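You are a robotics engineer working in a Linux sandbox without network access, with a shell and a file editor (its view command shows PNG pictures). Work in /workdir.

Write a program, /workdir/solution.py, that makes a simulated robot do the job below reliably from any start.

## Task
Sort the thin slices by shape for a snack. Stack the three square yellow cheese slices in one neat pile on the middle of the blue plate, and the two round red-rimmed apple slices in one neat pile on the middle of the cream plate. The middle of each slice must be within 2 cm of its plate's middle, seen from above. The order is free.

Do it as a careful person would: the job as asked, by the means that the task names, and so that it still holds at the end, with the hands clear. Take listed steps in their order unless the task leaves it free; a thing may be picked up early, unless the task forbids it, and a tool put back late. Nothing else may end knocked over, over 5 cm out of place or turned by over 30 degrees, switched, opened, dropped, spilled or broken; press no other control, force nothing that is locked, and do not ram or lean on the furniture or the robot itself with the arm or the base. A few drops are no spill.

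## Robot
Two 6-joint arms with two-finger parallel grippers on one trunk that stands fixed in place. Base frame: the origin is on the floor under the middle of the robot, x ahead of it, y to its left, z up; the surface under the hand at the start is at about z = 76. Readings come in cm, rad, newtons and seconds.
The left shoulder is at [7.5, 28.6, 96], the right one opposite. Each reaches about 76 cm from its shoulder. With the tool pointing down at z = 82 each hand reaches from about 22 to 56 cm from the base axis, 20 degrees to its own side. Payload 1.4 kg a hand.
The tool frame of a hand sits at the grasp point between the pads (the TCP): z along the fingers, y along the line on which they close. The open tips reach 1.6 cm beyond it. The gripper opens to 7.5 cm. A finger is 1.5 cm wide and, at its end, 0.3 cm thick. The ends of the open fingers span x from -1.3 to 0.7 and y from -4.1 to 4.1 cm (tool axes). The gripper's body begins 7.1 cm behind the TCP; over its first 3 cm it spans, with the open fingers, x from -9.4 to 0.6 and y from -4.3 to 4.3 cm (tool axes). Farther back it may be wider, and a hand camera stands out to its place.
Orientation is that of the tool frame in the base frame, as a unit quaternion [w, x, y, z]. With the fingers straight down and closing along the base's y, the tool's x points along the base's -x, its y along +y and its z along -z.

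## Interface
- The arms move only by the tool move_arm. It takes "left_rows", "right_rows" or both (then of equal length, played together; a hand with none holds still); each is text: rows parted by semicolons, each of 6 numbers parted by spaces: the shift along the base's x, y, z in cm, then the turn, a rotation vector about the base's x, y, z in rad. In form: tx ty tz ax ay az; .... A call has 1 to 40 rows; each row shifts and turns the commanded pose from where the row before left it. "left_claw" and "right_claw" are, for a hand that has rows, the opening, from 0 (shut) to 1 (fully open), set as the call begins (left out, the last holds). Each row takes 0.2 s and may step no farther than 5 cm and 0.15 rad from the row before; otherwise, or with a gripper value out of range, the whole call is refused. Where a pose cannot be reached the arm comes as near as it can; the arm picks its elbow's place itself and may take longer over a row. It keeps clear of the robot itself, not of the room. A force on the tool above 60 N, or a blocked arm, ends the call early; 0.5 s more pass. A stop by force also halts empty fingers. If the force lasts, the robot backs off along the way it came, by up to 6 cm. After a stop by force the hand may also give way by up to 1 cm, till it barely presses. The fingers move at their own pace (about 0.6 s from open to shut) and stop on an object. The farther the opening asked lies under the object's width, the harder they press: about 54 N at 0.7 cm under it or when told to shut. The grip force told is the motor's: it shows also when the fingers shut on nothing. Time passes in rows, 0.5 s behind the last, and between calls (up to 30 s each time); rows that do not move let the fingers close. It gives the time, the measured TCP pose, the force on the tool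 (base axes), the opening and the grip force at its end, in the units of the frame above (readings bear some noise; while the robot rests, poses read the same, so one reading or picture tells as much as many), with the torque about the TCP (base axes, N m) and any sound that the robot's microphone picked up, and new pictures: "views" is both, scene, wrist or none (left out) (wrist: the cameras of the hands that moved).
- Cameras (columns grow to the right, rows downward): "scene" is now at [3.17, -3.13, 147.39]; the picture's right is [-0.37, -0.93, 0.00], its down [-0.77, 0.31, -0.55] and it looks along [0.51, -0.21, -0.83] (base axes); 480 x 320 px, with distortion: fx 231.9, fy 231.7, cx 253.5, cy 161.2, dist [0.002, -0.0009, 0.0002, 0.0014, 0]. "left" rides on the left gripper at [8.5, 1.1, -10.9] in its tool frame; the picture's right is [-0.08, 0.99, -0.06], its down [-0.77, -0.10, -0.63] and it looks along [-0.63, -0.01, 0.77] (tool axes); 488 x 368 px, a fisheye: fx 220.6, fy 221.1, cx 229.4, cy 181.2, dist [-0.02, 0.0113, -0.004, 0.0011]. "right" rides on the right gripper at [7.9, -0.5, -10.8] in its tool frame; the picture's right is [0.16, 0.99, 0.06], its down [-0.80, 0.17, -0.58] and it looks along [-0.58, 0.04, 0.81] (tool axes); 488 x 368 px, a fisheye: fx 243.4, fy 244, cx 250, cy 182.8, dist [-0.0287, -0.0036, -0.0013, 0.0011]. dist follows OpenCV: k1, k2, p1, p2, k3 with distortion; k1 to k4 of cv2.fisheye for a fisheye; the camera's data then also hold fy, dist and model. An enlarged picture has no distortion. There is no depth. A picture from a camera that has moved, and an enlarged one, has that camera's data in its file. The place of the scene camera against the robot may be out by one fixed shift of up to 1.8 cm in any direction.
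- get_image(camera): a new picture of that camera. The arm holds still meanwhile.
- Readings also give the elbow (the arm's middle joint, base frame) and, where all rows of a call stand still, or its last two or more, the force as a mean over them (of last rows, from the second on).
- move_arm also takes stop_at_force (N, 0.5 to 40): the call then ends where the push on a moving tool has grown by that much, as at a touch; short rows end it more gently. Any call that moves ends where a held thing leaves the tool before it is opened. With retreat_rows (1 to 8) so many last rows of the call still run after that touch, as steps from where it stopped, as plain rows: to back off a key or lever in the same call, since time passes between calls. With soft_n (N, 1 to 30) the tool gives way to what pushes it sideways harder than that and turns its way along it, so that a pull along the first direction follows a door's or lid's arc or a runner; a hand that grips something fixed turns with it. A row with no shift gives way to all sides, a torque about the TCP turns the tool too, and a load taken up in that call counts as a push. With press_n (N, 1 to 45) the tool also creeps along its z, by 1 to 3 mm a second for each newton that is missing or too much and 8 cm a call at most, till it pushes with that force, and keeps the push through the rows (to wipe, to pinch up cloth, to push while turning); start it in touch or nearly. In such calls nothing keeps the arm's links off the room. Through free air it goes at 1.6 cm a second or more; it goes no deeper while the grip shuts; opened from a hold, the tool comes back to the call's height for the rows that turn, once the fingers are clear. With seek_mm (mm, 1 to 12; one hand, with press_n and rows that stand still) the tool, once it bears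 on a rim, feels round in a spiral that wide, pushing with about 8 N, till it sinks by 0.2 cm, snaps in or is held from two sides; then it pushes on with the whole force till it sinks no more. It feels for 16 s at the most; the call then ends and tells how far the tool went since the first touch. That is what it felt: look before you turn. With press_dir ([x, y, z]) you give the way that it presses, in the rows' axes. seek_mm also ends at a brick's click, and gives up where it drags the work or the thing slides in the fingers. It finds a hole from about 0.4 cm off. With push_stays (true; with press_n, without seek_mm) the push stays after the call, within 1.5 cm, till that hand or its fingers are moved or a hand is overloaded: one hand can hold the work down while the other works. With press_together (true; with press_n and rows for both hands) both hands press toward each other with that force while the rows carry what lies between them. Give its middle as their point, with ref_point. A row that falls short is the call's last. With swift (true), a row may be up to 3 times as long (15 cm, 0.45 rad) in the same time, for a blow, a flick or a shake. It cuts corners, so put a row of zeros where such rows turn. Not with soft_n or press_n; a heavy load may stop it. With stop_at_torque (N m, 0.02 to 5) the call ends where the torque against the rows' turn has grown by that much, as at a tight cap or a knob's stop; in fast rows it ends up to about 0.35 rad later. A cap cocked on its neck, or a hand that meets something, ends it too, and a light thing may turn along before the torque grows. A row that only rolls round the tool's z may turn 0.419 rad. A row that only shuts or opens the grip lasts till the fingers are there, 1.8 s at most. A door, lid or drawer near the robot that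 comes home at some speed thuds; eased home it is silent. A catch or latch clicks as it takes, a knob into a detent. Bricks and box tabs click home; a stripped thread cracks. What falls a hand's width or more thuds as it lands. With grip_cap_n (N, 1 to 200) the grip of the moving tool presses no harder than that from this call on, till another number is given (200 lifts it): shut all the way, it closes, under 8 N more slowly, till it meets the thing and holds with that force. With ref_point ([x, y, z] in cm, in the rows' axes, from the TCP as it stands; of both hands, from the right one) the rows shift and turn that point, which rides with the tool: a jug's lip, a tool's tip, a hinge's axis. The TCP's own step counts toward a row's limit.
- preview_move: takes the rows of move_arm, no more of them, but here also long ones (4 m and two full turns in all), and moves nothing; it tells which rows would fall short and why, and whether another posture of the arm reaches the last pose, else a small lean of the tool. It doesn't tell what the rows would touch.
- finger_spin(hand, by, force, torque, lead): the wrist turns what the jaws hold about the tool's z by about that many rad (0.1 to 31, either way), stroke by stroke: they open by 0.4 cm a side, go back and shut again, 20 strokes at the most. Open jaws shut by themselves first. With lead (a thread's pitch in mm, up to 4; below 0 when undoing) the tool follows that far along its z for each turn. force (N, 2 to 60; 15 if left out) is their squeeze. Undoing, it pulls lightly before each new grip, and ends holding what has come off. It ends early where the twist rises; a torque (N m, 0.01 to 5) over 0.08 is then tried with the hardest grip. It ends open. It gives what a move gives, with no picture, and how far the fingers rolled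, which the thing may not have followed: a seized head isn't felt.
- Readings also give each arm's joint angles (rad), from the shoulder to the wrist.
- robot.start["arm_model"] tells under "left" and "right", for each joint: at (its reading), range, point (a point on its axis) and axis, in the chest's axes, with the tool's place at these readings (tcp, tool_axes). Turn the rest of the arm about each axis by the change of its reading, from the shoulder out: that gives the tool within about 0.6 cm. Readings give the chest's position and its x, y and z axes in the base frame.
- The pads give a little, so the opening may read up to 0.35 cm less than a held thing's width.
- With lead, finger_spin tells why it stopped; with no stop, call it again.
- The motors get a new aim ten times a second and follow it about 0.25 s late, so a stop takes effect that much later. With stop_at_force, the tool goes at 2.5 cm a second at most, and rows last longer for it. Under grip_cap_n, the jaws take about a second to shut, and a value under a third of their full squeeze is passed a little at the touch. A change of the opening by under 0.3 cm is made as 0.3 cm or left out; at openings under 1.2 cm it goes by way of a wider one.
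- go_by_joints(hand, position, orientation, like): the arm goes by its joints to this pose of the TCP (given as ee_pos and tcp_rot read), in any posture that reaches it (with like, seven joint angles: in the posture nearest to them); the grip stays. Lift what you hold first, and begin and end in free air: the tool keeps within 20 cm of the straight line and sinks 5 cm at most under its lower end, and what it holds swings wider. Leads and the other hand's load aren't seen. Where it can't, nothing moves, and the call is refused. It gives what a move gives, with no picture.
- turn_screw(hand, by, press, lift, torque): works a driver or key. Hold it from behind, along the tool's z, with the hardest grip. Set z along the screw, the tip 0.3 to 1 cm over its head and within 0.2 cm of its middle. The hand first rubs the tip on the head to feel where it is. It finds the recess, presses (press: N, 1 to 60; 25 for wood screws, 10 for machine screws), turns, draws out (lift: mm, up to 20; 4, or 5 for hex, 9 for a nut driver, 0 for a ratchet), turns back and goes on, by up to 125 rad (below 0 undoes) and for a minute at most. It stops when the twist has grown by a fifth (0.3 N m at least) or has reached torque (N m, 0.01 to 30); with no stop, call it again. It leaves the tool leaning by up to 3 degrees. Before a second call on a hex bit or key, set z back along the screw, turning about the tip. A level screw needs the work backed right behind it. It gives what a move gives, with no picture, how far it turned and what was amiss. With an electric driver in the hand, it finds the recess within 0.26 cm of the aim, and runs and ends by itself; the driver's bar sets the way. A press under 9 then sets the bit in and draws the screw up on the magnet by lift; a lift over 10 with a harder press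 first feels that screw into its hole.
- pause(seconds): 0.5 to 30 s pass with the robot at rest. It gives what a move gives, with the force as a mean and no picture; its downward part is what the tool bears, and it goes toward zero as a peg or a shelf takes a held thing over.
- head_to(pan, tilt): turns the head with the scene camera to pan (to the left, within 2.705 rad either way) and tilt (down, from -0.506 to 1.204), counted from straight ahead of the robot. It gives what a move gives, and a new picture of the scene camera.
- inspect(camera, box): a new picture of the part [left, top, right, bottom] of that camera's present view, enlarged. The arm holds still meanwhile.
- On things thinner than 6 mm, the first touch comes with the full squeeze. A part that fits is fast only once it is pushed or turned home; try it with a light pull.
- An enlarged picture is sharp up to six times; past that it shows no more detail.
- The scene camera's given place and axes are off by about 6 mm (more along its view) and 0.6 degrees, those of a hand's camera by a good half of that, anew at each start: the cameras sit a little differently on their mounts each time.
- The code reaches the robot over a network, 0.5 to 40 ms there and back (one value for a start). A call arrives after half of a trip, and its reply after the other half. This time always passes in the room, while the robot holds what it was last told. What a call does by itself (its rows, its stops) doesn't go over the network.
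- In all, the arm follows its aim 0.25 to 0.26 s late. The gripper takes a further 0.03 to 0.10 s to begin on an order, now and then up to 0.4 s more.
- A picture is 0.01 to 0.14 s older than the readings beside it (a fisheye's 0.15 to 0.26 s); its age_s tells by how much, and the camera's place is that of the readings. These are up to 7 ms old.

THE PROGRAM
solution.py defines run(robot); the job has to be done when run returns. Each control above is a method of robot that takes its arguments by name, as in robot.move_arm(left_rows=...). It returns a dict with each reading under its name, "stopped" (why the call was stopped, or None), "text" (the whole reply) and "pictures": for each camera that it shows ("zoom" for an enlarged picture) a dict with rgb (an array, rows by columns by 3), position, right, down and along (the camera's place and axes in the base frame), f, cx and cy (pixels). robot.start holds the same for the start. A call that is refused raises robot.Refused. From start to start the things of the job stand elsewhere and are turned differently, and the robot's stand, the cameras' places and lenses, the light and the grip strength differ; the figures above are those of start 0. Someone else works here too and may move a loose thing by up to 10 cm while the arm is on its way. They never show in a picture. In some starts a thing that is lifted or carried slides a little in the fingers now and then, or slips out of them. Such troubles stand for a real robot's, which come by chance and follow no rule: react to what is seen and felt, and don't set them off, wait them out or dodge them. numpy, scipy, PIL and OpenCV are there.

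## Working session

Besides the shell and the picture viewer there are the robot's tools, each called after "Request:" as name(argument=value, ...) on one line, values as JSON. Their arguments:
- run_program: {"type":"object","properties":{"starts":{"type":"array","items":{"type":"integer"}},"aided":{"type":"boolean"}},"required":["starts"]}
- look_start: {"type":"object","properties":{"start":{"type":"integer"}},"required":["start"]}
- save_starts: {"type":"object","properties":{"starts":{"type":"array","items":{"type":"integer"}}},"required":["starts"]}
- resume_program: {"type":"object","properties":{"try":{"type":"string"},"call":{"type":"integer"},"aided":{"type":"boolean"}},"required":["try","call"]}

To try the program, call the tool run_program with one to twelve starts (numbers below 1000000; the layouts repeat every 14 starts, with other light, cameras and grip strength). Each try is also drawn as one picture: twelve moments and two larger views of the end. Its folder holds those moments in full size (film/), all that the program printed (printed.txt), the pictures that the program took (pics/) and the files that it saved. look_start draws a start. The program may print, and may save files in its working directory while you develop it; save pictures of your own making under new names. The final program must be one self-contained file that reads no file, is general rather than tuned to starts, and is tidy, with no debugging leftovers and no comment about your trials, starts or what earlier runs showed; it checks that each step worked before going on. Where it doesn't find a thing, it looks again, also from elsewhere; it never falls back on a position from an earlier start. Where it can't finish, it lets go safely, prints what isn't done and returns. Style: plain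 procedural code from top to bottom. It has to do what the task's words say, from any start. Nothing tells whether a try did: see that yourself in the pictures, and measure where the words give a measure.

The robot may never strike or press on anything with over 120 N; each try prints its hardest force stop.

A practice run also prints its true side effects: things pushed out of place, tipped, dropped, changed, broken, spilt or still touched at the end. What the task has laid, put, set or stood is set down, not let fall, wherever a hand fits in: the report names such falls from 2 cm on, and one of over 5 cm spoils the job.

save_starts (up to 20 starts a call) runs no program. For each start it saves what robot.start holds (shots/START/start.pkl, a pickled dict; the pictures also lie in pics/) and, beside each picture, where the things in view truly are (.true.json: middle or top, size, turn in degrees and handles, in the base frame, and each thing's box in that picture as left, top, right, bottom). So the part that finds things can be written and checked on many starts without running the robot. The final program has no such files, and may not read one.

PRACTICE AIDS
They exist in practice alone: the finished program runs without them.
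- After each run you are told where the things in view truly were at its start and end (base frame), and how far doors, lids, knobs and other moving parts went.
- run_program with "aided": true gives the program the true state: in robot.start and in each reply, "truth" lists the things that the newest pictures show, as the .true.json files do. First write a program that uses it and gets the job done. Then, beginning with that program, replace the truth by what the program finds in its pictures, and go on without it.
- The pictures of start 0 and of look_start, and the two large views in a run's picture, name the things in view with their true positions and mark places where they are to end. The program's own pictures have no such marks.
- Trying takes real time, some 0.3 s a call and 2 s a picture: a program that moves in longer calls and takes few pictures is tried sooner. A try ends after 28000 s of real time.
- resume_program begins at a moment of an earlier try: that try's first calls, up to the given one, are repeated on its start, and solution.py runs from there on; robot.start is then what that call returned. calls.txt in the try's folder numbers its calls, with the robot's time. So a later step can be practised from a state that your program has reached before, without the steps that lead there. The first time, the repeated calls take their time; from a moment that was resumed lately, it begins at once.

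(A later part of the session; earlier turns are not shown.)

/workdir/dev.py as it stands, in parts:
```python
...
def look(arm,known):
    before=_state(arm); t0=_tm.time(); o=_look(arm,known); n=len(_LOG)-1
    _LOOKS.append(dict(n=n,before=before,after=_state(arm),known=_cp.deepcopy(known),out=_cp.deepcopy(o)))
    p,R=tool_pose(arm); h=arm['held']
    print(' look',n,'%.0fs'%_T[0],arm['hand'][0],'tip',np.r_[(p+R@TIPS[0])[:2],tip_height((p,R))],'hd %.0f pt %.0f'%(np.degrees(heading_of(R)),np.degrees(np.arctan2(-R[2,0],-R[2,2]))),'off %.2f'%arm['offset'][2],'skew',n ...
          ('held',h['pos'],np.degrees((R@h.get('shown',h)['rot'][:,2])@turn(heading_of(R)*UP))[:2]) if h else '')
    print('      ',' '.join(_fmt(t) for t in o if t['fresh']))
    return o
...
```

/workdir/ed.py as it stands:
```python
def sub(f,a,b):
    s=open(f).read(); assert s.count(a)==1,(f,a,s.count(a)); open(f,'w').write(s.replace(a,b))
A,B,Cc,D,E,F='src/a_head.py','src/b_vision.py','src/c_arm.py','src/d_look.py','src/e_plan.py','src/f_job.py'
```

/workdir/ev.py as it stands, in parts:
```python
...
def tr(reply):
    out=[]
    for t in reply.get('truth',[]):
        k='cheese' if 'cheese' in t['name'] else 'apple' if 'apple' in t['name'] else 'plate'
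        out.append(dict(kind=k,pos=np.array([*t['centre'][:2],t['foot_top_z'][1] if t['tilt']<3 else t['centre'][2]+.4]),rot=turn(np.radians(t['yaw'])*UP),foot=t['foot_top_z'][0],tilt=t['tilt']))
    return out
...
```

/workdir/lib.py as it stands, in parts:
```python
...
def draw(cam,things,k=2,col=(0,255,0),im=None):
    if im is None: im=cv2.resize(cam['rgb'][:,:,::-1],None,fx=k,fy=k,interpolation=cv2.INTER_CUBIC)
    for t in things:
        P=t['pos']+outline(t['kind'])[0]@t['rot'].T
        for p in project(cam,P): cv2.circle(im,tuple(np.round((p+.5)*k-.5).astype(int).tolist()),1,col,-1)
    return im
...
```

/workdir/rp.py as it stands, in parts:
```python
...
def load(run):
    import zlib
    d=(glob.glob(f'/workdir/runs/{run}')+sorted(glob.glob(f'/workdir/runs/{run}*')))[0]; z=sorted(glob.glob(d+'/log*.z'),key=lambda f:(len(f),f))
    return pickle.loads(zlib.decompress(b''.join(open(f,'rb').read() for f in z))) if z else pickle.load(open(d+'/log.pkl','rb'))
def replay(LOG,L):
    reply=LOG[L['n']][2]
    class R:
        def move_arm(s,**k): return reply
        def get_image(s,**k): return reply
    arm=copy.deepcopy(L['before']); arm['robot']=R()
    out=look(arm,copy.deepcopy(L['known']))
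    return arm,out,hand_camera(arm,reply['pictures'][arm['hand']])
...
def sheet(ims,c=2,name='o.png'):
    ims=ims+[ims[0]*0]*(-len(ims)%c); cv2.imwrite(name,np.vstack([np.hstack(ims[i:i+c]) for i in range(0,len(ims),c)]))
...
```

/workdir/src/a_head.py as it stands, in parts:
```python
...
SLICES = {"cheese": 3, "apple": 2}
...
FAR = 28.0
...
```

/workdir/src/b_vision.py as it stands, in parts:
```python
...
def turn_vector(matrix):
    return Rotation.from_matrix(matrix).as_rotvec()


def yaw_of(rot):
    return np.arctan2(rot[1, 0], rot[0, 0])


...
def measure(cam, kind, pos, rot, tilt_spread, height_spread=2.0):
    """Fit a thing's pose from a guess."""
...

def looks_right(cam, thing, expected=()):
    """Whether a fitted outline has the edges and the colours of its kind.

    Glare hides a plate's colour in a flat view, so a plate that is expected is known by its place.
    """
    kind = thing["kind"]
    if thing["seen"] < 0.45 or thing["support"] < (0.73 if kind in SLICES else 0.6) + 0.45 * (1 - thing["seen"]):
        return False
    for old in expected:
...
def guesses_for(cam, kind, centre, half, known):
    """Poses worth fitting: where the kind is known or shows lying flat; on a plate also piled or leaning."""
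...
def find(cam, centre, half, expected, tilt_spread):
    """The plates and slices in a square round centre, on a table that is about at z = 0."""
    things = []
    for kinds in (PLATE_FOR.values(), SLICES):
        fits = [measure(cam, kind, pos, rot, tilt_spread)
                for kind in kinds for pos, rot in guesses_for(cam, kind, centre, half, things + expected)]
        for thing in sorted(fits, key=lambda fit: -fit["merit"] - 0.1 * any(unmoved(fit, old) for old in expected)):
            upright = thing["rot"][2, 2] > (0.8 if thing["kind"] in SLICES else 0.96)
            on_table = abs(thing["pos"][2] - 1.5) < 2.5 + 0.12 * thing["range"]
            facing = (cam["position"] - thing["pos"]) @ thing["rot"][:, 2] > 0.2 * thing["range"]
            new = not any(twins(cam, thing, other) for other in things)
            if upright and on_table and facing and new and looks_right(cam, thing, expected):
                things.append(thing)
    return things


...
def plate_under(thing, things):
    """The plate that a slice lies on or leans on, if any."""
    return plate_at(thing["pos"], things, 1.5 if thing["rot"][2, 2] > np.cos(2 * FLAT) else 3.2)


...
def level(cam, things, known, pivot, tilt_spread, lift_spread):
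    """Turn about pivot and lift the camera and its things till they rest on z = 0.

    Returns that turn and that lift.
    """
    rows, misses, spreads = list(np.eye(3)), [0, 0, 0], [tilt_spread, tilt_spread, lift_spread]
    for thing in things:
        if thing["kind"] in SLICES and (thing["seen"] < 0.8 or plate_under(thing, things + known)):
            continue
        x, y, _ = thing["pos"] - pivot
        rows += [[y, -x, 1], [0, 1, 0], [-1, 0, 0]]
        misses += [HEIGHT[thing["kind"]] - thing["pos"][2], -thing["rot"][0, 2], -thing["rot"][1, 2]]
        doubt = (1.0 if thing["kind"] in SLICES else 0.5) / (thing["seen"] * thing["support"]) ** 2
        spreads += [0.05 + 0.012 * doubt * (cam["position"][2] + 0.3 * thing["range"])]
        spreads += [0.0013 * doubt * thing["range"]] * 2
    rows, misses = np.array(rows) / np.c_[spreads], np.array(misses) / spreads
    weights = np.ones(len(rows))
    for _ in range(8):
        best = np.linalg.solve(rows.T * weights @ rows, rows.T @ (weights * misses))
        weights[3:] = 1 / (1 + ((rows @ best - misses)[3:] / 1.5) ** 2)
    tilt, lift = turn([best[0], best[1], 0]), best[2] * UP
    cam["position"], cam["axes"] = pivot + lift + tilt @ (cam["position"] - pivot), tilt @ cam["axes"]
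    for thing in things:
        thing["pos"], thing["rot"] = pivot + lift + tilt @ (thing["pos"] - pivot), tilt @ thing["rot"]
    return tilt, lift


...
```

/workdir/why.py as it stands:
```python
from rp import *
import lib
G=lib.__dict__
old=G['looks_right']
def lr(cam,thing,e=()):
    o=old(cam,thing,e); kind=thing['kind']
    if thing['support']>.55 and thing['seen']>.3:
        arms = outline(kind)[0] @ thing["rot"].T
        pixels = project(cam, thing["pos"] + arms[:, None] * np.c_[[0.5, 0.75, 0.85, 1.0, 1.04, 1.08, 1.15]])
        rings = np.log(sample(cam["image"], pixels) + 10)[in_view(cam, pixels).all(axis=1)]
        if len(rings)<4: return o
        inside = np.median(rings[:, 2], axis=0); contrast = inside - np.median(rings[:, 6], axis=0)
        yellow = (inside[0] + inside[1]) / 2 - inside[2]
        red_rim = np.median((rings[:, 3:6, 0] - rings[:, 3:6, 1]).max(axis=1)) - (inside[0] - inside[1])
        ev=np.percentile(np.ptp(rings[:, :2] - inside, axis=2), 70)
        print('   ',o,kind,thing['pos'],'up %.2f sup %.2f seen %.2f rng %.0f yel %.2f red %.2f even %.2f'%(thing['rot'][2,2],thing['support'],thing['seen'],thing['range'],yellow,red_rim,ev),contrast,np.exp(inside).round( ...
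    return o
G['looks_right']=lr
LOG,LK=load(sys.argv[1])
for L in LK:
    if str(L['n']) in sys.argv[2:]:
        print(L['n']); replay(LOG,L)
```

View /workdir/o.png

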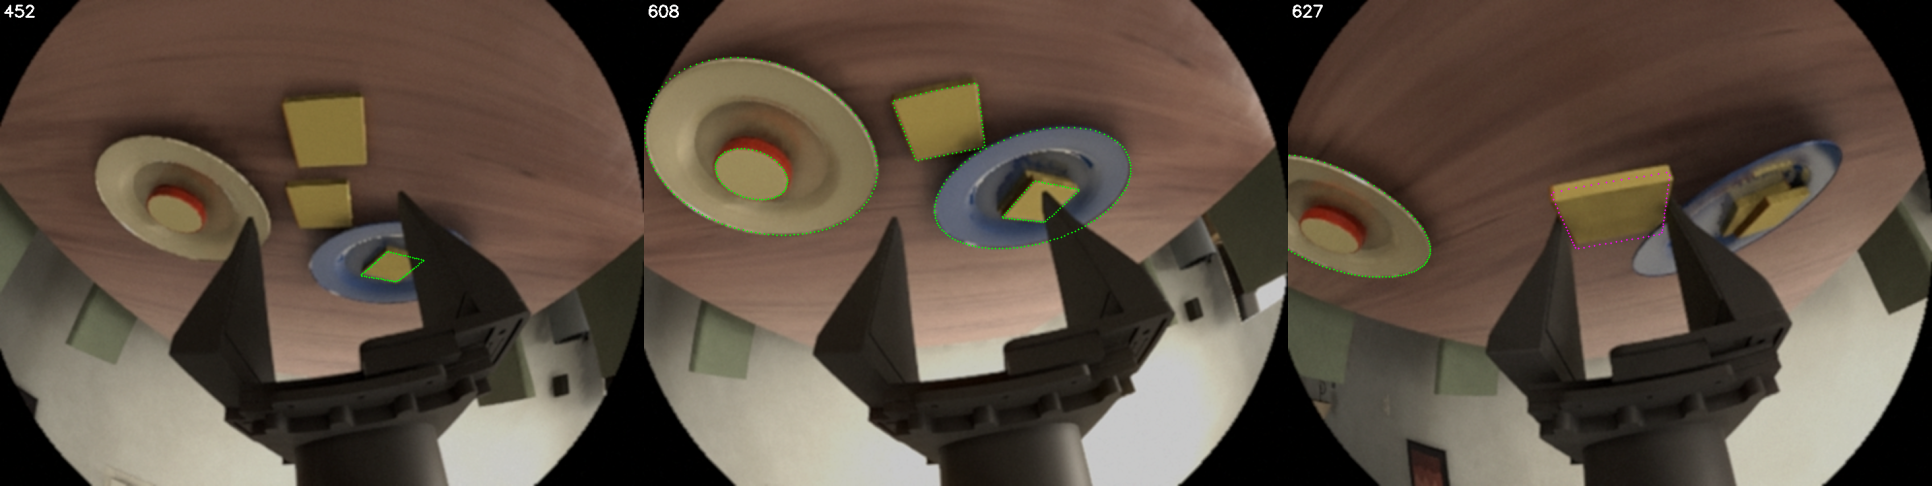

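```bash
cd /workdir && awk '/^SURVEY 322/,/^SURVEY 499/' runs/021_start21/printed.txt | grep -v '^SURVEY' | cut -c1-250; python3 why.py 021_start21 452
```

```text
PLAN 0.5s ('left', 'ch(45.5,10.6,0.80 y24 t0 s0.95 v1.0 r82)', 'cost 13.9 hd -66 pitch 20 puthd -15', None)
 look 325 514s l tip [45.43 11.21  7.5 ] hd -66 pt 21 off -76.49 skew [ 2.15 -0.54] w 7.47 0.0N 
       cr(52.3,-5.9,1.83 y0 t0 s1.00 v0.6 r34) bl(58.5,17.3,1.65 y0 t0 s0.99 v0.6 r24) ch(58.5,17.3,1.12 y165 t0 s1.00 v1.0 r24) ap(52.2,-5.8,2.20 y0 t0 s0.92 v1.0 r34) ch(45.2,11.1,2.43 y116 t0 s0.83 v1.0 r18) ch(49.0,7.5,0.67 y20 t0 s0.73 v1.0 r23)
PLAN 0.4s ('left', 'ch(45.2,11.1,2.43 y116 t0 s0.83 v1.0 r18)', 'cost 1.7 hd -64 pitch 25 puthd -15', None)
 look 330 520s l tip [45.   11.39  3.01] hd -64 pt 25 off -76.74 skew [ 2.33 -1.47] w 7.47 0.1N 
       cr(52.2,-5.1,1.83 y0 t0 s1.00 v0.5 r32) bl(58.5,17.6,1.70 y0 t0 s0.91 v0.5 r22) ch(59.1,17.4,0.82 y166 t0 s1.00 v1.0 r23) ch(45.2,11.3,1.95 y112 t0 s0.86 v1.0 r16) ap(52.3,-5.0,2.20 y0 t0 s0.83 v1.0 r32)
 look 333 523s l tip [45.05 11.62  2.62] hd -68 pt 25 off -76.86 skew [ 2.46 -1.88] w 7.47 0.0N 
       cr(52.2,-4.7,1.83 y0 t0 s1.00 v0.5 r32) ch(56.5,18.3,2.20 y166 t0 s1.00 v0.7 r21) ch(45.3,11.4,1.85 y111 t0 s0.84 v1.0 r15) ap(52.2,-4.6,2.20 y0 t0 s0.89 v1.0 r32)
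 look 338 529s l tip [45.16 11.73  1.12] hd -69 pt 25 off -76.98 skew [ 2.65 -2.25] w 7.47 0.2N 
       cr(51.8,-4.0,1.83 y0 t0 s1.00 v0.5 r32) ch(56.3,18.9,2.20 y76 t0 s1.00 v0.6 r18) ch(45.3,11.4,1.60 y110 t0 s0.86 v1.0 r15) ap(51.8,-3.9,2.20 y0 t0 s0.86 v1.0 r32)
 fingers 340 0.0 -> 0.0 0.0
FAIL pick 340
 fingers 342 1.0 -> 7.5 0.0
PLAN 0.4s ('left', 'ch(45.4,10.6,0.80 y23 t0 s0.91 v1.0 r81)', 'cost 14.4 hd -67 pitch 25 puthd -15', None)
 look 353 558s l tip [45.42 11.06  7.42] hd -66 pt 26 off -77.08 skew [ 2.11 -2.77] w 7.50 0.0N 
       cr(52.3,-5.3,1.83 y0 t0 s1.00 v0.6 r34) bl(58.6,17.4,1.77 y0 t0 s0.93 v0.6 r24) ch(57.5,18.3,2.20 y76 t0 s1.00 v0.7 r22) ap(52.2,-5.2,2.20 y0 t0 s0.88 v1.0 r35) ch(45.3,11.5,2.21 y111 t0 s0.84 v1.0 r18)
PLAN 0.2s ('left', 'ch(45.3,11.5,2.21 y111 t0 s0.84 v1.0 r18)', 'cost 2.2 hd -69 pitch 25 puthd -15', None)
 look 359 565s l tip [45.2  11.72  2.9 ] hd -69 pt 25 off -77.25 skew [ 2.04 -3.36] w 7.50 0.0N 
       cr(52.2,-4.6,1.83 y0 t0 s1.00 v0.6 r33) bl(58.7,17.6,1.64 y0 t0 s0.89 v0.5 r21) ch(56.8,18.4,2.20 y165 t0 s1.00 v0.6 r20) ch(45.4,11.4,1.60 y110 t0 s0.86 v1.0 r16) ap(52.0,-4.5,2.20 y0 t0 s0.83 v1.0 r36)
 look 362 568s l tip [45.34 11.7   2.41] hd -70 pt 25 off -77.34 skew [ 2.12 -3.52] w 7.50 0.1N 
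       cr(52.2,-4.1,1.83 y0 t0 s1.00 v0.6 r32) ch(56.6,18.6,2.20 y165 t0 s1.00 v0.6 r19) ch(45.5,11.4,1.37 y110 t0 s0.86 v1.0 r16)
 look 368 575s l tip [45.32 11.65  0.52] hd -70 pt 25 off -77.51 skew [ 2.23 -3.67] w 7.50 0.0N 
       cr(51.8,-3.2,1.83 y0 t0 s1.00 v0.5 r31) ch(55.9,18.9,2.20 y165 t0 s1.00 v0.6 r18) ch(45.4,11.7,1.26 y109 t0 s0.84 v1.0 r14) ch(51.6,-3.3,2.20 y20 t0 s0.81 v1.0 r30)
 fingers 370 0.0 -> 0.0 0.1
FAIL pick 370
 fingers 372 1.0 -> 7.5 0.1
PLAN 0.4s ('left', 'ch(45.4,10.6,0.80 y23 t0 s0.89 v1.0 r81)', 'cost 16.7 hd -67 pitch 25 puthd -15', None)
 look 383 604s l tip [45.47 11.14  7.66] hd -67 pt 25 off -77.39 skew [ 1.88 -3.46] w 7.50 0.1N 
       cr(52.4,-5.1,1.83 y0 t0 s1.00 v0.6 r33) bl(58.7,17.5,1.74 y0 t0 s0.97 v0.6 r24) ch(58.8,17.3,1.04 y165 t0 s1.00 v1.0 r24) ap(52.2,-5.0,2.20 y0 t0 s0.92 v1.0 r35) ch(45.4,11.4,1.98 y111 t0 s0.83 v1.0 r18) ch(49.4,7.6,0.16 y20 t0 s0.75 v1.0 r23)
PLAN 0.4s ('left', 'ch(45.4,11.4,1.98 y111 t0 s0.83 v1.0 r18)', 'cost 3.2 hd 21 pitch 25 puthd -15', None)
 look 386 610s l tip [45.19 11.48  9.62] hd 20 pt 23 off -76.57 skew [ 2.89 -1.09] w 7.50 0.1N 
       bl(58.8,17.4,1.83 y0 t0 s1.00 v0.7 r32) cr(52.6,-5.8,1.78 y0 t0 s1.00 v0.6 r28) ch(57.4,16.7,2.20 y166 t0 s1.00 v1.0 r32) ap(52.5,-5.8,2.20 y0 t0 s1.00 v1.0 r28) ch(49.0,7.7,0.93 y20 t0 s0.75 v1.0 r23)
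PLAN 0.2s ('left', 'ch(49.0,7.7,0.93 y20 t0 s0.75 v1.0 r23)', 'cost 13.6 hd 20 pitch 25 puthd -15', None)
 look 389 614s l tip [48.76  7.85  7.72] hd 20 pt 24 off -76.43 skew [ 2.66 -0.54] w 7.50 0.1N 
       bl(58.7,17.2,1.83 y0 t0 s0.94 v0.9 r29) cr(52.7,-6.1,1.67 y0 t0 s1.00 v0.6 r23) ap(52.7,-6.3,2.07 y0 t0 s1.00 v1.0 r23) ch(57.3,16.2,2.20 y166 t0 s1.00 v0.7 r29) ch(49.1,7.4,0.79 y20 t0 s0.77 v1.0 r20)
PLAN 0.2s ('left', 'ch(49.1,7.4,0.79 y20 t0 s0.77 v1.0 r20)', 'cost 13.7 hd 20 pitch 25 puthd -15', None)
 look 396 622s l tip [48.8   7.43  1.73] hd 20 pt 25 off -76.36 skew [ 3.   -0.23] w 7.50 0.0N 
       bl(58.8,17.3,1.82 y0 t0 s0.94 v0.7 r27) ch(56.6,15.6,2.20 y167 t0 s1.00 v0.5 r27) ap(52.7,-6.3,2.05 y0 t0 s0.84 v1.0 r20)
FAIL pick 396
PLAN 0.5s ('left', 'ch(45.4,10.6,0.80 y23 t0 s0.91 v1.0 r81)', 'cost 15.8 hd -67 pitch -5 puthd -75', array([34. ,  0. ,  0.8]))
 look 405 641s l tip [45.17 11.39  7.36] hd -66 pt -5 off -76.63 skew [3.81 0.21] w 7.50 0.0N 
       bl(58.2,17.9,1.45 y0 t0 s0.94 v0.5 r25) ch(58.1,17.9,1.02 y166 t0 s1.00 v1.0 r25) ap(51.7,-4.3,2.20 y0 t0 s1.00 v0.7 r32) ch(45.2,10.8,1.37 y25 t0 s0.92 v1.0 r21) ch(48.8,8.0,0.18 y20 t0 s0.75 v1.0 r23)
PLAN 0.2s ('left', 'ch(45.2,10.8,1.37 y25 t0 s0.92 v1.0 r21)', 'cost 1.7 hd 25 pitch 20 puthd -15', None)
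 look 408 647s l tip [44.91 10.66  7.64] hd 25 pt 19 off -76.44 skew [3.74 0.14] w 7.50 0.1N 
       cr(52.5,-5.8,1.53 y0 t0 s1.00 v0.6 r26) ch(57.2,16.7,2.20 y166 t0 s1.00 v1.0 r31) ap(52.8,-6.1,1.61 y0 t0 s1.00 v1.0 r27) ch(48.9,7.8,0.83 y20 t0 s0.75 v1.0 r22) ch(45.9,10.4,0.99 y25 t0 s0.92 v1.0 r20)
PLAN 0.4s ('left', 'ch(45.9,10.4,0.99 y25 t0 s0.92 v1.0 r20)', 'cost 11.7 hd -65 pitch -5 puthd -75', array([34. ,  0. ,  0.8]))
 look 411 654s l tip [45.63 11.15  7.28] hd -64 pt -8 off -77.04 skew [7.88 0.68] w 7.50 0.1N 
       bl(58.1,18.4,1.51 y0 t0 s1.00 v0.5 r25) ch(45.2,11.3,0.92 y24 t0 s1.00 v1.0 r21) ch(58.0,18.5,1.16 y167 t0 s1.00 v1.0 r25) ap(51.0,-2.4,2.20 y0 t0 s1.00 v0.9 r32)
PLAN 0.3s ('left', 'ch(45.2,11.3,0.92 y24 t0 s1.00 v1.0 r21)', 'cost 10.4 hd -66 pitch -10 puthd -75', array([34. ,  0. ,  0.8]))
 look 418 663s l tip [44.78 12.04  1.98] hd -66 pt -14 off -76.89 skew [11.78  2.52] w 7.50 0.2N 
       ch(45.3,11.1,0.79 y24 t0 s1.00 v1.0 r17) ch(58.2,18.3,1.19 y166 t8 s1.00 v1.0 r22)
 look 421 668s l tip [44.87 11.92  1.57] hd -66 pt -11 off -76.86 skew [12.5   3.02] w 7.50 0.0N 
       ch(58.4,18.2,1.09 y167 t10 s1.00 v0.8 r22) ch(45.4,11.1,0.78 y24 t0 s1.00 v1.0 r16)
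 look 426 673s l tip [44.9  11.87  0.06] hd -66 pt -11 off -76.78 skew [13.27  3.7 ] w 7.50 0.1N 
       ch(57.0,17.7,2.20 y167 t12 s1.00 v0.7 r21) ch(45.4,10.8,0.75 y24 t0 s1.00 v1.0 r15)
 look 431 679s l tip [44.99 11.6   0.17] hd -66 pt -11 off -76.80 skew [13.82  4.13] w 7.50 0.0N 
       ch(45.4,10.7,0.83 y24 t0 s0.98 v1.0 r15) ch(57.3,18.2,2.20 y76 t12 s1.00 v0.6 r19)
 fingers 433 0.0 -> 5.78 4.1
 look 434 683s l tip [45.11 11.54  0.34] hd -66 pt -11 off -76.80 skew [13.82  4.13] w 5.78 4.1N ('held', array([-0.2 ,  0.  ,  1.08]), array([-1.91,  1.14]))
       ch(57.3,18.2,2.20 y76 t12 s1.00 v0.6 r19)
   !! 438 move_arm stopped in row 9 (left hand): the held thing left the tool; the commanded pose is now the measured one time_s: 689.5 | left joints allow a turn about the tool's z of: [1.571, -2.443] | stopped in row 9 (left hand): the held thing l
FAIL carry 438
FAIL carry 439
FAIL put 439
 fingers 441 1.0 -> 7.5 0.1
PLAN 0.6s ('left', 'ch(41.8,7.9,0.80 y13 t0 s1.00 v1.0 r79)', 'cost 1.4 hd 13 pitch 15 puthd -15', None)
 look 452 713s l tip [41.23  7.94  8.32] hd 13 pt 15 off -75.91 skew [13.31  3.56] w 7.50 0.0N 
       ch(58.4,18.9,2.20 y69 t0 s1.00 v0.7 r34)
PLAN 0.0s None
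FAIL approach 452
PLAN 0.5s ('left', 'ch(41.8,7.9,0.80 y13 t0 s1.00 v1.0 r79)', 'cost 1.7 hd 13 pitch 15 puthd -15', None)
 look 458 728s l tip [41.37  8.04  7.45] hd 13 pt 15 off -75.91 skew [13.31  3.56] w 7.50 0.1N 
       ch(58.4,18.7,2.20 y69 t0 s1.00 v0.7 r34)
PLAN 0.0s None
FAIL approach 458
PLAN 0.6s ('left', 'ch(41.8,7.9,0.80 y13 t0 s1.00 v1.0 r79)', 'cost 3.1 hd -77 pitch 15 puthd -15', None)
 look 464 743s l tip [41.81  8.48  7.05] hd -76 pt 19 off -76.22 skew [9.57 0.45] w 7.50 0.1N 
       ch(42.0,8.8,0.94 y15 t0 s1.00 v1.0 r19) ch(50.1,9.3,0.62 y14 t0 s0.92 v1.0 r22)
PLAN 0.3s ('left', 'ch(42.0,8.8,0.94 y15 t0 s1.00 v1.0 r19)', 'cost 3.3 hd 15 pitch 35 puthd -15', None)
 look 467 749s l tip [41.92  8.63  6.92] hd 14 pt 34 off -76.27 skew [ 3.4  -0.44] w 7.50 0.1N 
       cr(52.3,-6.0,1.83 y0 t0 s1.00 v1.0 r29) bl(59.1,17.3,1.83 y0 t0 s0.94 v0.8 r34) ch(42.4,7.5,0.92 y15 t0 s1.00 v1.0 r18) ch(50.3,8.0,0.89 y14 t0 s1.00 v1.0 r25) ch(56.7,16.4,2.20 y165 t0 s0.98 v0.9 r33) ap(52.5,-6.2,2.20 y0 t0 s0.88 v1.0 r29)
PLAN 0.3s ('left', 'ch(42.4,7.5,0.92 y15 t0 s1.00 v1.0 r18)', 'cost 3.2 hd 15 pitch 35 puthd -15', None)
 look 473 757s l tip [42.33  7.52  1.94] hd 15 pt 35 off -76.14 skew [ 3.33 -0.38] w 7.50 0.1N 
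       cr(52.4,-5.8,1.91 y0 t0 s0.88 v0.6 r26) ch(42.5,7.6,0.83 y15 t0 s1.00 v1.0 r15) ch(50.5,8.1,0.72 y15 t0 s0.98 v1.0 r23) ch(54.9,15.5,2.20 y168 t0 s0.94 v0.8 r34) ap(52.7,-6.3,2.13 y0 t0 s0.89 v1.0 r26)
 look 475 760s l tip [42.26  7.59  1.67] hd 15 pt 35 off -76.12 skew [ 3.32 -0.37] w 7.50 0.0N 
       cr(52.0,-5.7,1.97 y0 t0 s0.99 v0.6 r25) ch(42.5,7.5,0.80 y15 t0 s1.00 v1.0 r15) ch(50.4,8.1,0.73 y16 t0 s0.97 v1.0 r23) ch(54.6,15.4,2.20 y72 t0 s0.98 v0.8 r32) ap(52.6,-6.2,2.16 y0 t0 s0.86 v1.0 r26)
 look 479 764s l tip [42.34  7.45  0.1 ] hd 15 pt 35 off -76.20 skew [ 3.   -0.14] w 7.50 0.0N 
       ch(42.6,7.6,0.74 y15 t0 s1.00 v1.0 r15) ch(49.7,7.8,0.93 y15 t0 s0.97 v1.0 r21)
 fingers 481 0.0 -> 5.11 7.1
 look 482 769s l tip [42.32  7.5   0.01] hd 15 pt 35 off -76.20 skew [ 3.   -0.14] w 5.11 7.3N ('held', array([0.12, 0.  , 1.27]), array([ 0.08, -0.26]))
       ch(50.2,7.9,0.80 y15 t0 s0.95 v0.6 r21)
 fingers 488 1.0 -> 7.5 0.0
 fingers 490 0.0 -> 0.0 10.6
DID DROP cheese at 7.3 [('raclet', [59.2, 17.2, 77.2], 0), ('side p', [58.9, 17.2, 77.4], 0), ('raclet', [53.6, 14.7, 78.4], 7), ('raclet', [50.6, 8.0, 76.7], 0), ('apple ', [52.2, -6.1, 78.1], 0), ('side p', [52.3, -6.0, 77.4], 0), ('apple ', [52.8,
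FAIL put 490
 fingers 492 1.0 -> 7.5 0.1
452
    False blue [57.63 19.11  0.85] up 1.00 sup 0.66 seen 0.70 rng 35 yel -0.15 red 0.26 even 0.15 [-0.12  0.11  0.31] [110. 116. 131.]
    True cheese [56.68 18.2   2.23] up 1.00 sup 0.90 seen 0.66 rng 33 yel 0.56 red -0.02 even 0.11 [0.73 0.55 0.09] [166. 144.  89.]
    False cheese [41.66  9.24  0.49] up 1.00 sup 0.67 seen 1.00 rng 21 yel 0.69 red 0.15 even 0.01 [0.59 0.74 0.33] [169. 146.  79.]
    True cheese [49.96  9.9  -0.23] up 1.00 sup 0.75 seen 1.00 rng 27 yel 0.67 red 0.10 even 0.03 [0.65 0.77 0.49] [163. 140.  77.]
    False cheese [42.6   9.62 -1.43] up 1.00 sup 0.59 seen 1.00 rng 23 yel 0.69 red 0.15 even 0.01 [0.38 0.55 0.2 ] [170. 146.  79.]
    False cheese [41.1   8.4   1.48] up 1.00 sup 0.64 seen 1.00 rng 19 yel 0.69 red 0.14 even 0.01 [0.51 0.66 0.27] [168. 145.  78.]
    False blue [59.11 19.28  0.89] up 1.00 sup 0.62 seen 0.67 rng 36 yel -0.15 red 0.24 even 0.16 [-0.14  0.09  0.3 ] [110. 115. 130.]
    True cheese [57.95 18.71  2.47] up 1.00 sup 1.00 seen 0.66 rng 34 yel 0.58 red -0.02 even 0.10 [0.71 0.53 0.08] [167. 145.  87.]
    True cheese [50.49  9.74 -0.3 ] up 0.93 sup 0.80 seen 1.00 rng 28 yel 0.63 red 0.10 even 0.07 [0.5  0.57 0.22] [139. 116.  67.]
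    False cheese [41.76  9.16  1.36] up 1.00 sup 0.72 seen 1.00 rng 21 yel 0.69 red 0.15 even 0.01 [0.59 0.74 0.33] [169. 146.  79.]
    False cheese [42.69  9.52 -0.55] up 1.00 sup 0.59 seen 1.00 rng 23 yel 0.69 red 0.15 even 0.01 [0.39 0.55 0.19] [170. 146.  79.]
    False cheese [51.66 -4.15 -0.57] up 1.00 sup 0.62 seen 1.00 rng 30 yel 0.45 red 0.06 even 0.08 [0.25 0.26 0.22] [163. 135.  95.]
```

```bash
cd /workdir && cat ev.py; python3 - <<'EOF'
from ed import *
sub(B,'''                for kind in kinds for pos, rot in guesses_for(cam, kind, centre, half, things + expected)]
''','''                for kind in kinds for pos, rot in guesses_for(cam, kind, centre, half, things + expected)]
        fits += [as_leaning(cam, fit) for fit in fits
                 if kinds is SLICES and fit["range"] < FAR and fit["seen"] > 0.8 and 0.4 < fit["merit"] < 0.88]
''')
sub(B,'''def looks_right(''','''def as_leaning(cam, fit):
    """Fit a slice again, free to lean on something; that is rare, so it has to fit clearly better."""
    leaning = measure(cam, fit["kind"], fit["pos"], fit["rot"], 0.25)
    return dict(leaning, merit=leaning["merit"] - 0.08, support=leaning["support"] - 0.1)


def looks_right(''')
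sub(B,'''        if thing["kind"] in SLICES and (thing["seen"] < 0.8 or plate_under(thing, things + known)):
''','''        leans = thing["rot"][2, 2] < np.cos(0.05 + 2 * tilt_spread)
        if thing["kind"] in SLICES and (leans or thing["seen"] < 0.8 or plate_under(thing, things + known)):
''')
EOF
cat > seq.py <<'EOF'
from rp import *
# chained replay: carries skew/offset/known from look to look
LOG,LK=load(sys.argv[1]); a,b=int(sys.argv[2]),int(sys.argv[3]); st={}; prev=None; ims=[]
def fmt(t): return '%s(%.1f,%.1f,%.2f y%.0f t%.0f s%.2f m%.2f v%.1f r%.0f)'%(t['kind'][:2],*t['pos'],np.degrees(yaw_of(t['rot']))%180 if t['kind']=='cheese' else 0,np.degrees(np.arccos(min(1,t['rot'][2,2]))),t['support'],t['merit'],t['seen'],t['range'])
table=min(t['foot_top_z'][0] for t in LOG[0][2]['truth'])
for L in LK:
    if not a<=L['n']<=b: continue
    h=L['before']['hand']; L=copy.deepcopy(L)
    if h in st: L['before'].update(st[h])
    if prev and not any(LOG[i][0]=='head_to' for i in range(prev[0],L['n'])) and not L['before']['held']: L['known']=prev[1]
    else: print('TRUE',[(t['name'][:3],t['centre'][:2],round(t['centre'][2]+.4-table,1),t['yaw']%180,t['tilt']) for t in LOG[L['n']][2]['truth'] if 'plate' not in t['name']])
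    arm,out,cam=replay(LOG,L); st[h]={k:arm[k] for k in('skew','offset')}; prev=(L['n'],out)
    print(L['n'],'off %.2f'%arm['offset'][2],np.degrees(turn_vector(arm['skew']))[:2],' '.join(fmt(t) for t in out if t['fresh'] and t['range']<30))
    ims.append(cv2.putText(cv2.resize(draw(cam,[t for t in out if t['fresh']]),None,fx=.66,fy=.66,interpolation=cv2.INTER_AREA),str(L['n']),(5,25),0,.8,(255,255,255),2))
sheet(ims[:9],3)
EOF
python3 seq.py 021_start21 325 434
```

```text
# replay looks and surveys against truth
from rp import *
import lib,collections
from multiprocessing import Pool
cv2.setNumThreads(1)
def tr(reply):
    out=[]
    for t in reply.get('truth',[]):
        k='cheese' if 'cheese' in t['name'] else 'apple' if 'apple' in t['name'] else 'plate'
        out.append(dict(kind=k,pos=np.array([*t['centre'][:2],t['foot_top_z'][1] if t['tilt']<3 else t['centre'][2]+.4]),rot=turn(np.radians(t['yaw'])*UP),foot=t['foot_top_z'][0],tilt=t['tilt']))
    return out
def one(run):
    LOG,LK=load(run); z=min(t['foot'] for t in tr(LOG[0][2])); ev=[]
    def judge(tag,n,cam,T,out,heldpos=None):
        for t in T: t['pos'][2]-=z
        if heldpos is not None: T=[t for t in T if t['kind']=='plate' or np.linalg.norm(t['pos']-heldpos)>1.6]
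        tops=[t for t in T if t['kind']=='plate' or not any(o['kind']!='plate' and apart(o['pos'],t['pos'])<3 and o['pos'][2]>t['pos'][2] for o in T)]
        hit=set()
        for f in out:
            k=f['kind'] if f['kind'] in SLICES else 'plate'
            c=[(apart(t['pos'],f['pos']),i) for i,t in enumerate(tops) if t['kind']==k]
            if not c or min(c)[0]>(3 if f['range']<FAR else 6): ev.append((tag,'false',f['kind'],run,n,f['support'])); continue
            t=tops[min(c)[1]]; hit.add(min(c)[1])
            if tag=='head' or (f['range']<23 and f['seen']>.8):
                if k=='cheese' and abs(np.sin(yaw_of(t['rot'])-yaw_of(f['rot'])))>.5: ev.append((tag,'yaw',k,run,n,f['pos'][2]-t['pos'][2]))
                else: ev.append((tag,'ok',f['kind']+('-lean' if t['tilt']>6 else '-pile' if k!='plate' and t['pos'][2]>1.1 else ''),run,n,f['pos'][2]-(t['pos'][2] if k!='plate' else 1.83)))
                dt=np.degrees(np.arccos(min(1,f['rot'][2,2])))-t['tilt']
                if abs(dt)>7: ev.append((tag,'tilt',k,run,n,dt))
        for i,t in enumerate(tops):
            if i in hit: continue
            P=t['pos']+outline('blue' if t['kind']=='plate' else t['kind'])[0]@t['rot'].T
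            if in_view(cam,project(cam,P)).mean()>(.97 if t['kind']!='plate' else .75) and (tag=='head' or (np.linalg.norm(t['pos']-cam['position'])<22 and (heldpos is None or t['kind']=='plate'))): ev.append((tag,'miss',t['kind'],run,n,t['pos'][2]))
    held=None
    for L in LK:
        if run=='019_start17' and 680<L['n']<900: continue
        if L['before']['held'] and 'shown' in L['before']['held'] and held: L['before']['held']=held
        else: p0=L['before']['held'] and L['before']['held']['pos']
        arm,out,cam=replay(LOG,L); held=arm['held']
        if held: ev.append(('held','ok' if np.linalg.norm(held['pos']-p0)<.45 else 'drift',held['kind'],run,L['n'],np.linalg.norm(held['pos']-p0)))
        judge('hand',L['n'],cam,tr(LOG[L['n']][2]),[t for t in out if t['fresh']],in_world(tool_pose(arm),held)['pos'] if held else None)
    for i,(n,k,o) in enumerate(LOG):
        if n=='inspect' and not (run=='019_start17' and 530<i<980):
            class R:
                head_to=lambda **k: LOG[i-1][2]
                inspect=lambda **k: o
            cam=camera_of(o['pictures']['zoom']); cam['position']=cam['position']-z*UP
            judge('head',i,cam,tr(o),survey(R,[],[],[(0,0)]))
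    return ev
if __name__=='__main__':
    runs=[d[5:] for a in sys.argv[1:] for d in sorted(glob.glob(f'runs/{a}*'))]
    with Pool(2) as p: E=sum(p.map(one,runs,1),[])
    G=collections.defaultdict(list)
    for e in E: G[e[:3]].append(e[3:])
    for k in sorted(G):
        v=np.array([e[2] for e in G[k]])
        if k[1]=='ok' and k[0]=='hand': print('     out',' '.join('%s:%d(%.2f)'%(e[0].replace('_start','/'),e[1],e[2]) for e in G[k] if abs(e[2])>.35))
        print(k,len(v),'mean %.2f sd %.2f min %.2f max %.2f'%(v.mean(),v.std(),v.min(),v.max()) if k[1]=='ok' else ' '.join('%s:%d(%.2f)'%(e[0].replace('_start','/'),e[1],e[2]) for e in G[k][:22]))
TRUE [('rac', [59.1, 17.2], 1.3, 164.0, 0), ('rac', [45.8, 10.3], 1.3, 22.0, 13), ('rac', [49.2, 7.7], 0.8, 19.0, 0), ('app', [52.2, -6.1], 2.2, 42.0, 0), ('app', [52.8, -6.7], 1.3, 97.0, 0)]
325 off -76.36 [ 2.43 -0.49] bl(58.5,17.3,1.80 y0 t0 s0.99 m0.93 v0.6 r24) ch(58.5,17.3,1.27 y165 t0 s1.00 m0.98 v1.0 r24) ch(45.5,10.4,1.41 y23 t17 s0.90 m0.86 v1.0 r20) ch(49.0,7.5,0.78 y20 t0 s0.73 m0.70 v1.0 r23)
330 off -76.36 [ 2.51 -0.54] bl(58.5,17.6,1.86 y0 t0 s0.86 m0.81 v0.5 r22) ch(59.1,17.4,0.98 y166 t0 s1.00 m0.98 v1.0 r23) ch(45.7,10.3,1.35 y23 t11 s1.00 m0.90 v1.0 r17)
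333 off -76.39 [ 2.6  -0.52] bl(58.5,17.6,1.84 y0 t0 s0.90 m0.84 v0.5 r21) ch(56.8,18.1,2.20 y166 t0 s1.00 m1.00 v0.7 r22) ch(45.7,10.4,1.37 y23 t10 s1.00 m0.94 v1.0 r17)
338 off -76.41 [ 2.66 -0.52] ch(45.7,10.3,1.33 y23 t11 s1.00 m0.95 v1.0 r16) ch(56.7,18.7,2.20 y76 t0 s1.00 m1.00 v0.6 r19)
TRUE [('rac', [59.1, 17.2], 1.3, 164.0, 0), ('rac', [45.8, 10.3], 1.3, 22.0, 13), ('rac', [49.2, 7.7], 0.8, 19.0, 0), ('app', [52.2, -6.1], 2.2, 42.0, 0), ('app', [52.8, -6.7], 1.3, 97.0, 0)]
353 off -76.45 [ 2.5  -0.61] bl(58.4,17.4,1.87 y0 t0 s0.96 m0.92 v0.6 r24) ch(58.5,17.4,1.24 y165 t0 s1.00 m0.98 v1.0 r24) ch(45.5,10.5,1.35 y23 t17 s0.90 m0.84 v1.0 r20)
359 off -76.40 [ 2.66 -0.67] bl(58.7,17.4,1.75 y0 t0 s0.90 m0.81 v0.5 r22) ch(57.2,18.0,2.20 y166 t0 s1.00 m1.00 v0.7 r22) ch(45.7,10.4,1.34 y23 t13 s1.00 m0.95 v1.0 r17)
362 off -76.37 [ 2.75 -0.73] bl(58.8,17.4,1.66 y0 t0 s0.95 m0.87 v0.5 r21) ch(45.7,10.4,1.37 y23 t10 s1.00 m0.94 v1.0 r17) ch(57.3,18.7,2.20 y76 t0 s1.00 m1.00 v0.6 r19)
368 off -76.38 [ 2.78 -0.71] ch(45.7,10.4,1.40 y23 t11 s1.00 m0.94 v1.0 r16) ch(57.1,18.7,2.20 y76 t0 s1.00 m1.00 v0.5 r18)
TRUE [('rac', [59.1, 17.2], 1.3, 164.0, 0), ('rac', [45.8, 10.3], 1.3, 22.0, 13), ('rac', [49.2, 7.7], 0.8, 19.0, 0), ('app', [52.2, -6.1], 2.2, 42.0, 0), ('app', [52.8, -6.7], 1.3, 97.0, 0)]
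383 off -76.47 [ 2.4  -0.72] bl(58.4,17.4,1.85 y0 t0 s0.99 m0.92 v0.6 r24) ch(57.6,18.2,2.20 y76 t0 s1.00 m0.98 v0.7 r22) ch(45.5,10.5,1.35 y23 t17 s0.90 m0.85 v1.0 r20) ch(49.0,7.6,0.78 y20 t0 s0.73 m0.69 v1.0 r24)
386 off -76.46 [ 2.91 -0.67] cr(52.6,-5.8,1.80 y0 t0 s1.00 m0.91 v0.6 r28) ch(45.8,10.3,1.18 y24 t14 s1.00 m0.93 v1.0 r21) ap(52.8,-6.0,1.95 y0 t0 s1.00 m0.96 v1.0 r28) ch(49.1,7.7,0.88 y20 t0 s0.75 m0.74 v1.0 r23)
389 off -76.41 [ 2.67 -0.39] bl(58.7,17.2,1.83 y0 t0 s0.94 m0.88 v0.9 r29) cr(52.7,-6.1,1.67 y0 t0 s1.00 m0.87 v0.6 r23) ch(45.7,10.1,1.19 y24 t14 s1.00 m0.99 v1.0 r18) ap(52.6,-6.3,2.07 y0 t0 s1.00 m0.97 v1.0 r23) ch(57.3,16.2,2.20 y166 t0 s1.00 m0.94 v0.7 r29) ch(49.1,7.4,0.81 y20 t0 s0.77 m0.74 v1.0 r20)
396 off -76.34 [ 2.98 -0.15] bl(58.8,17.3,1.82 y0 t0 s0.93 m0.85 v0.7 r27) ch(45.7,10.2,1.29 y23 t13 s1.00 m0.97 v1.0 r14) ch(56.6,15.6,2.20 y167 t0 s1.00 m0.94 v0.5 r27) ap(52.7,-6.3,2.06 y0 t0 s0.84 m0.83 v1.0 r20)
TRUE [('rac', [59.1, 17.2], 1.3, 164.0, 0), ('rac', [45.8, 10.3], 1.3, 22.0, 13), ('rac', [49.2, 7.7], 0.8, 19.0, 0), ('app', [52.2, -6.1], 2.2, 42.0, 0), ('app', [52.8, -6.7], 1.3, 97.0, 0)]
405 off -76.13 [ 1.93 -0.3 ] bl(58.2,17.6,1.80 y0 t0 s0.94 m0.91 v0.5 r25) ch(58.2,17.6,1.42 y166 t0 s1.00 m0.98 v1.0 r25) ch(45.4,10.5,1.55 y24 t12 s0.90 m0.89 v1.0 r21) ch(48.9,7.7,0.80 y20 t0 s0.75 m0.69 v1.0 r23)
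408 off -76.47 [ 2.77 -0.65] cr(52.7,-6.0,1.80 y0 t0 s1.00 m0.91 v0.6 r26) ch(45.8,10.2,1.17 y24 t12 s1.00 m0.96 v1.0 r20) ap(52.8,-6.2,1.99 y0 t0 s1.00 m0.96 v1.0 r26) ch(49.1,7.6,0.88 y20 t0 s0.77 m0.75 v1.0 r22)
411 off -76.25 [ 1.89 -0.61] bl(58.3,17.6,1.83 y0 t0 s1.00 m0.92 v0.5 r25) ch(45.4,10.4,1.43 y24 t13 s1.00 m0.98 v1.0 r21) ch(58.2,17.6,1.42 y167 t0 s1.00 m0.97 v1.0 r25) ch(48.9,7.7,0.78 y21 t0 s0.75 m0.68 v1.0 r23)
418 off -76.25 [ 1.89 -0.61] ch(58.4,17.8,1.27 y167 t0 s1.00 m0.99 v1.0 r22) ch(45.5,10.6,1.41 y24 t14 s1.00 m0.97 v1.0 r17)
421 off -76.25 [ 1.89 -0.61] ch(58.6,17.8,1.23 y166 t0 s1.00 m0.97 v0.8 r22) ch(45.6,10.6,1.40 y24 t15 s1.00 m0.97 v1.0 r16)
426 off -76.25 [ 1.89 -0.61] ch(57.1,17.8,2.20 y166 t0 s1.00 m0.99 v0.6 r20) ch(45.5,10.5,1.32 y24 t16 s1.00 m0.94 v1.0 r15)
431 off -76.25 [ 1.89 -0.61] ch(45.5,10.4,1.37 y24 t17 s0.98 m0.94 v1.0 r15) ch(57.1,17.7,2.20 y166 t0 s1.00 m1.00 v0.6 r20)
TRUE [('rac', [59.1, 17.2], 1.3, 164.0, 0), ('rac', [45.9, 10.4], 1.3, 22.0, 12), ('rac', [49.2, 7.7], 0.8, 19.0, 0), ('app', [52.2, -6.1], 2.2, 42.0, 0), ('app', [52.8, -6.7], 1.3, 97.0, 0)]
434 off -76.25 [ 1.89 -0.61] ch(57.2,17.7,2.20 y166 t0 s1.00 m0.99 v0.6 r20)
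```

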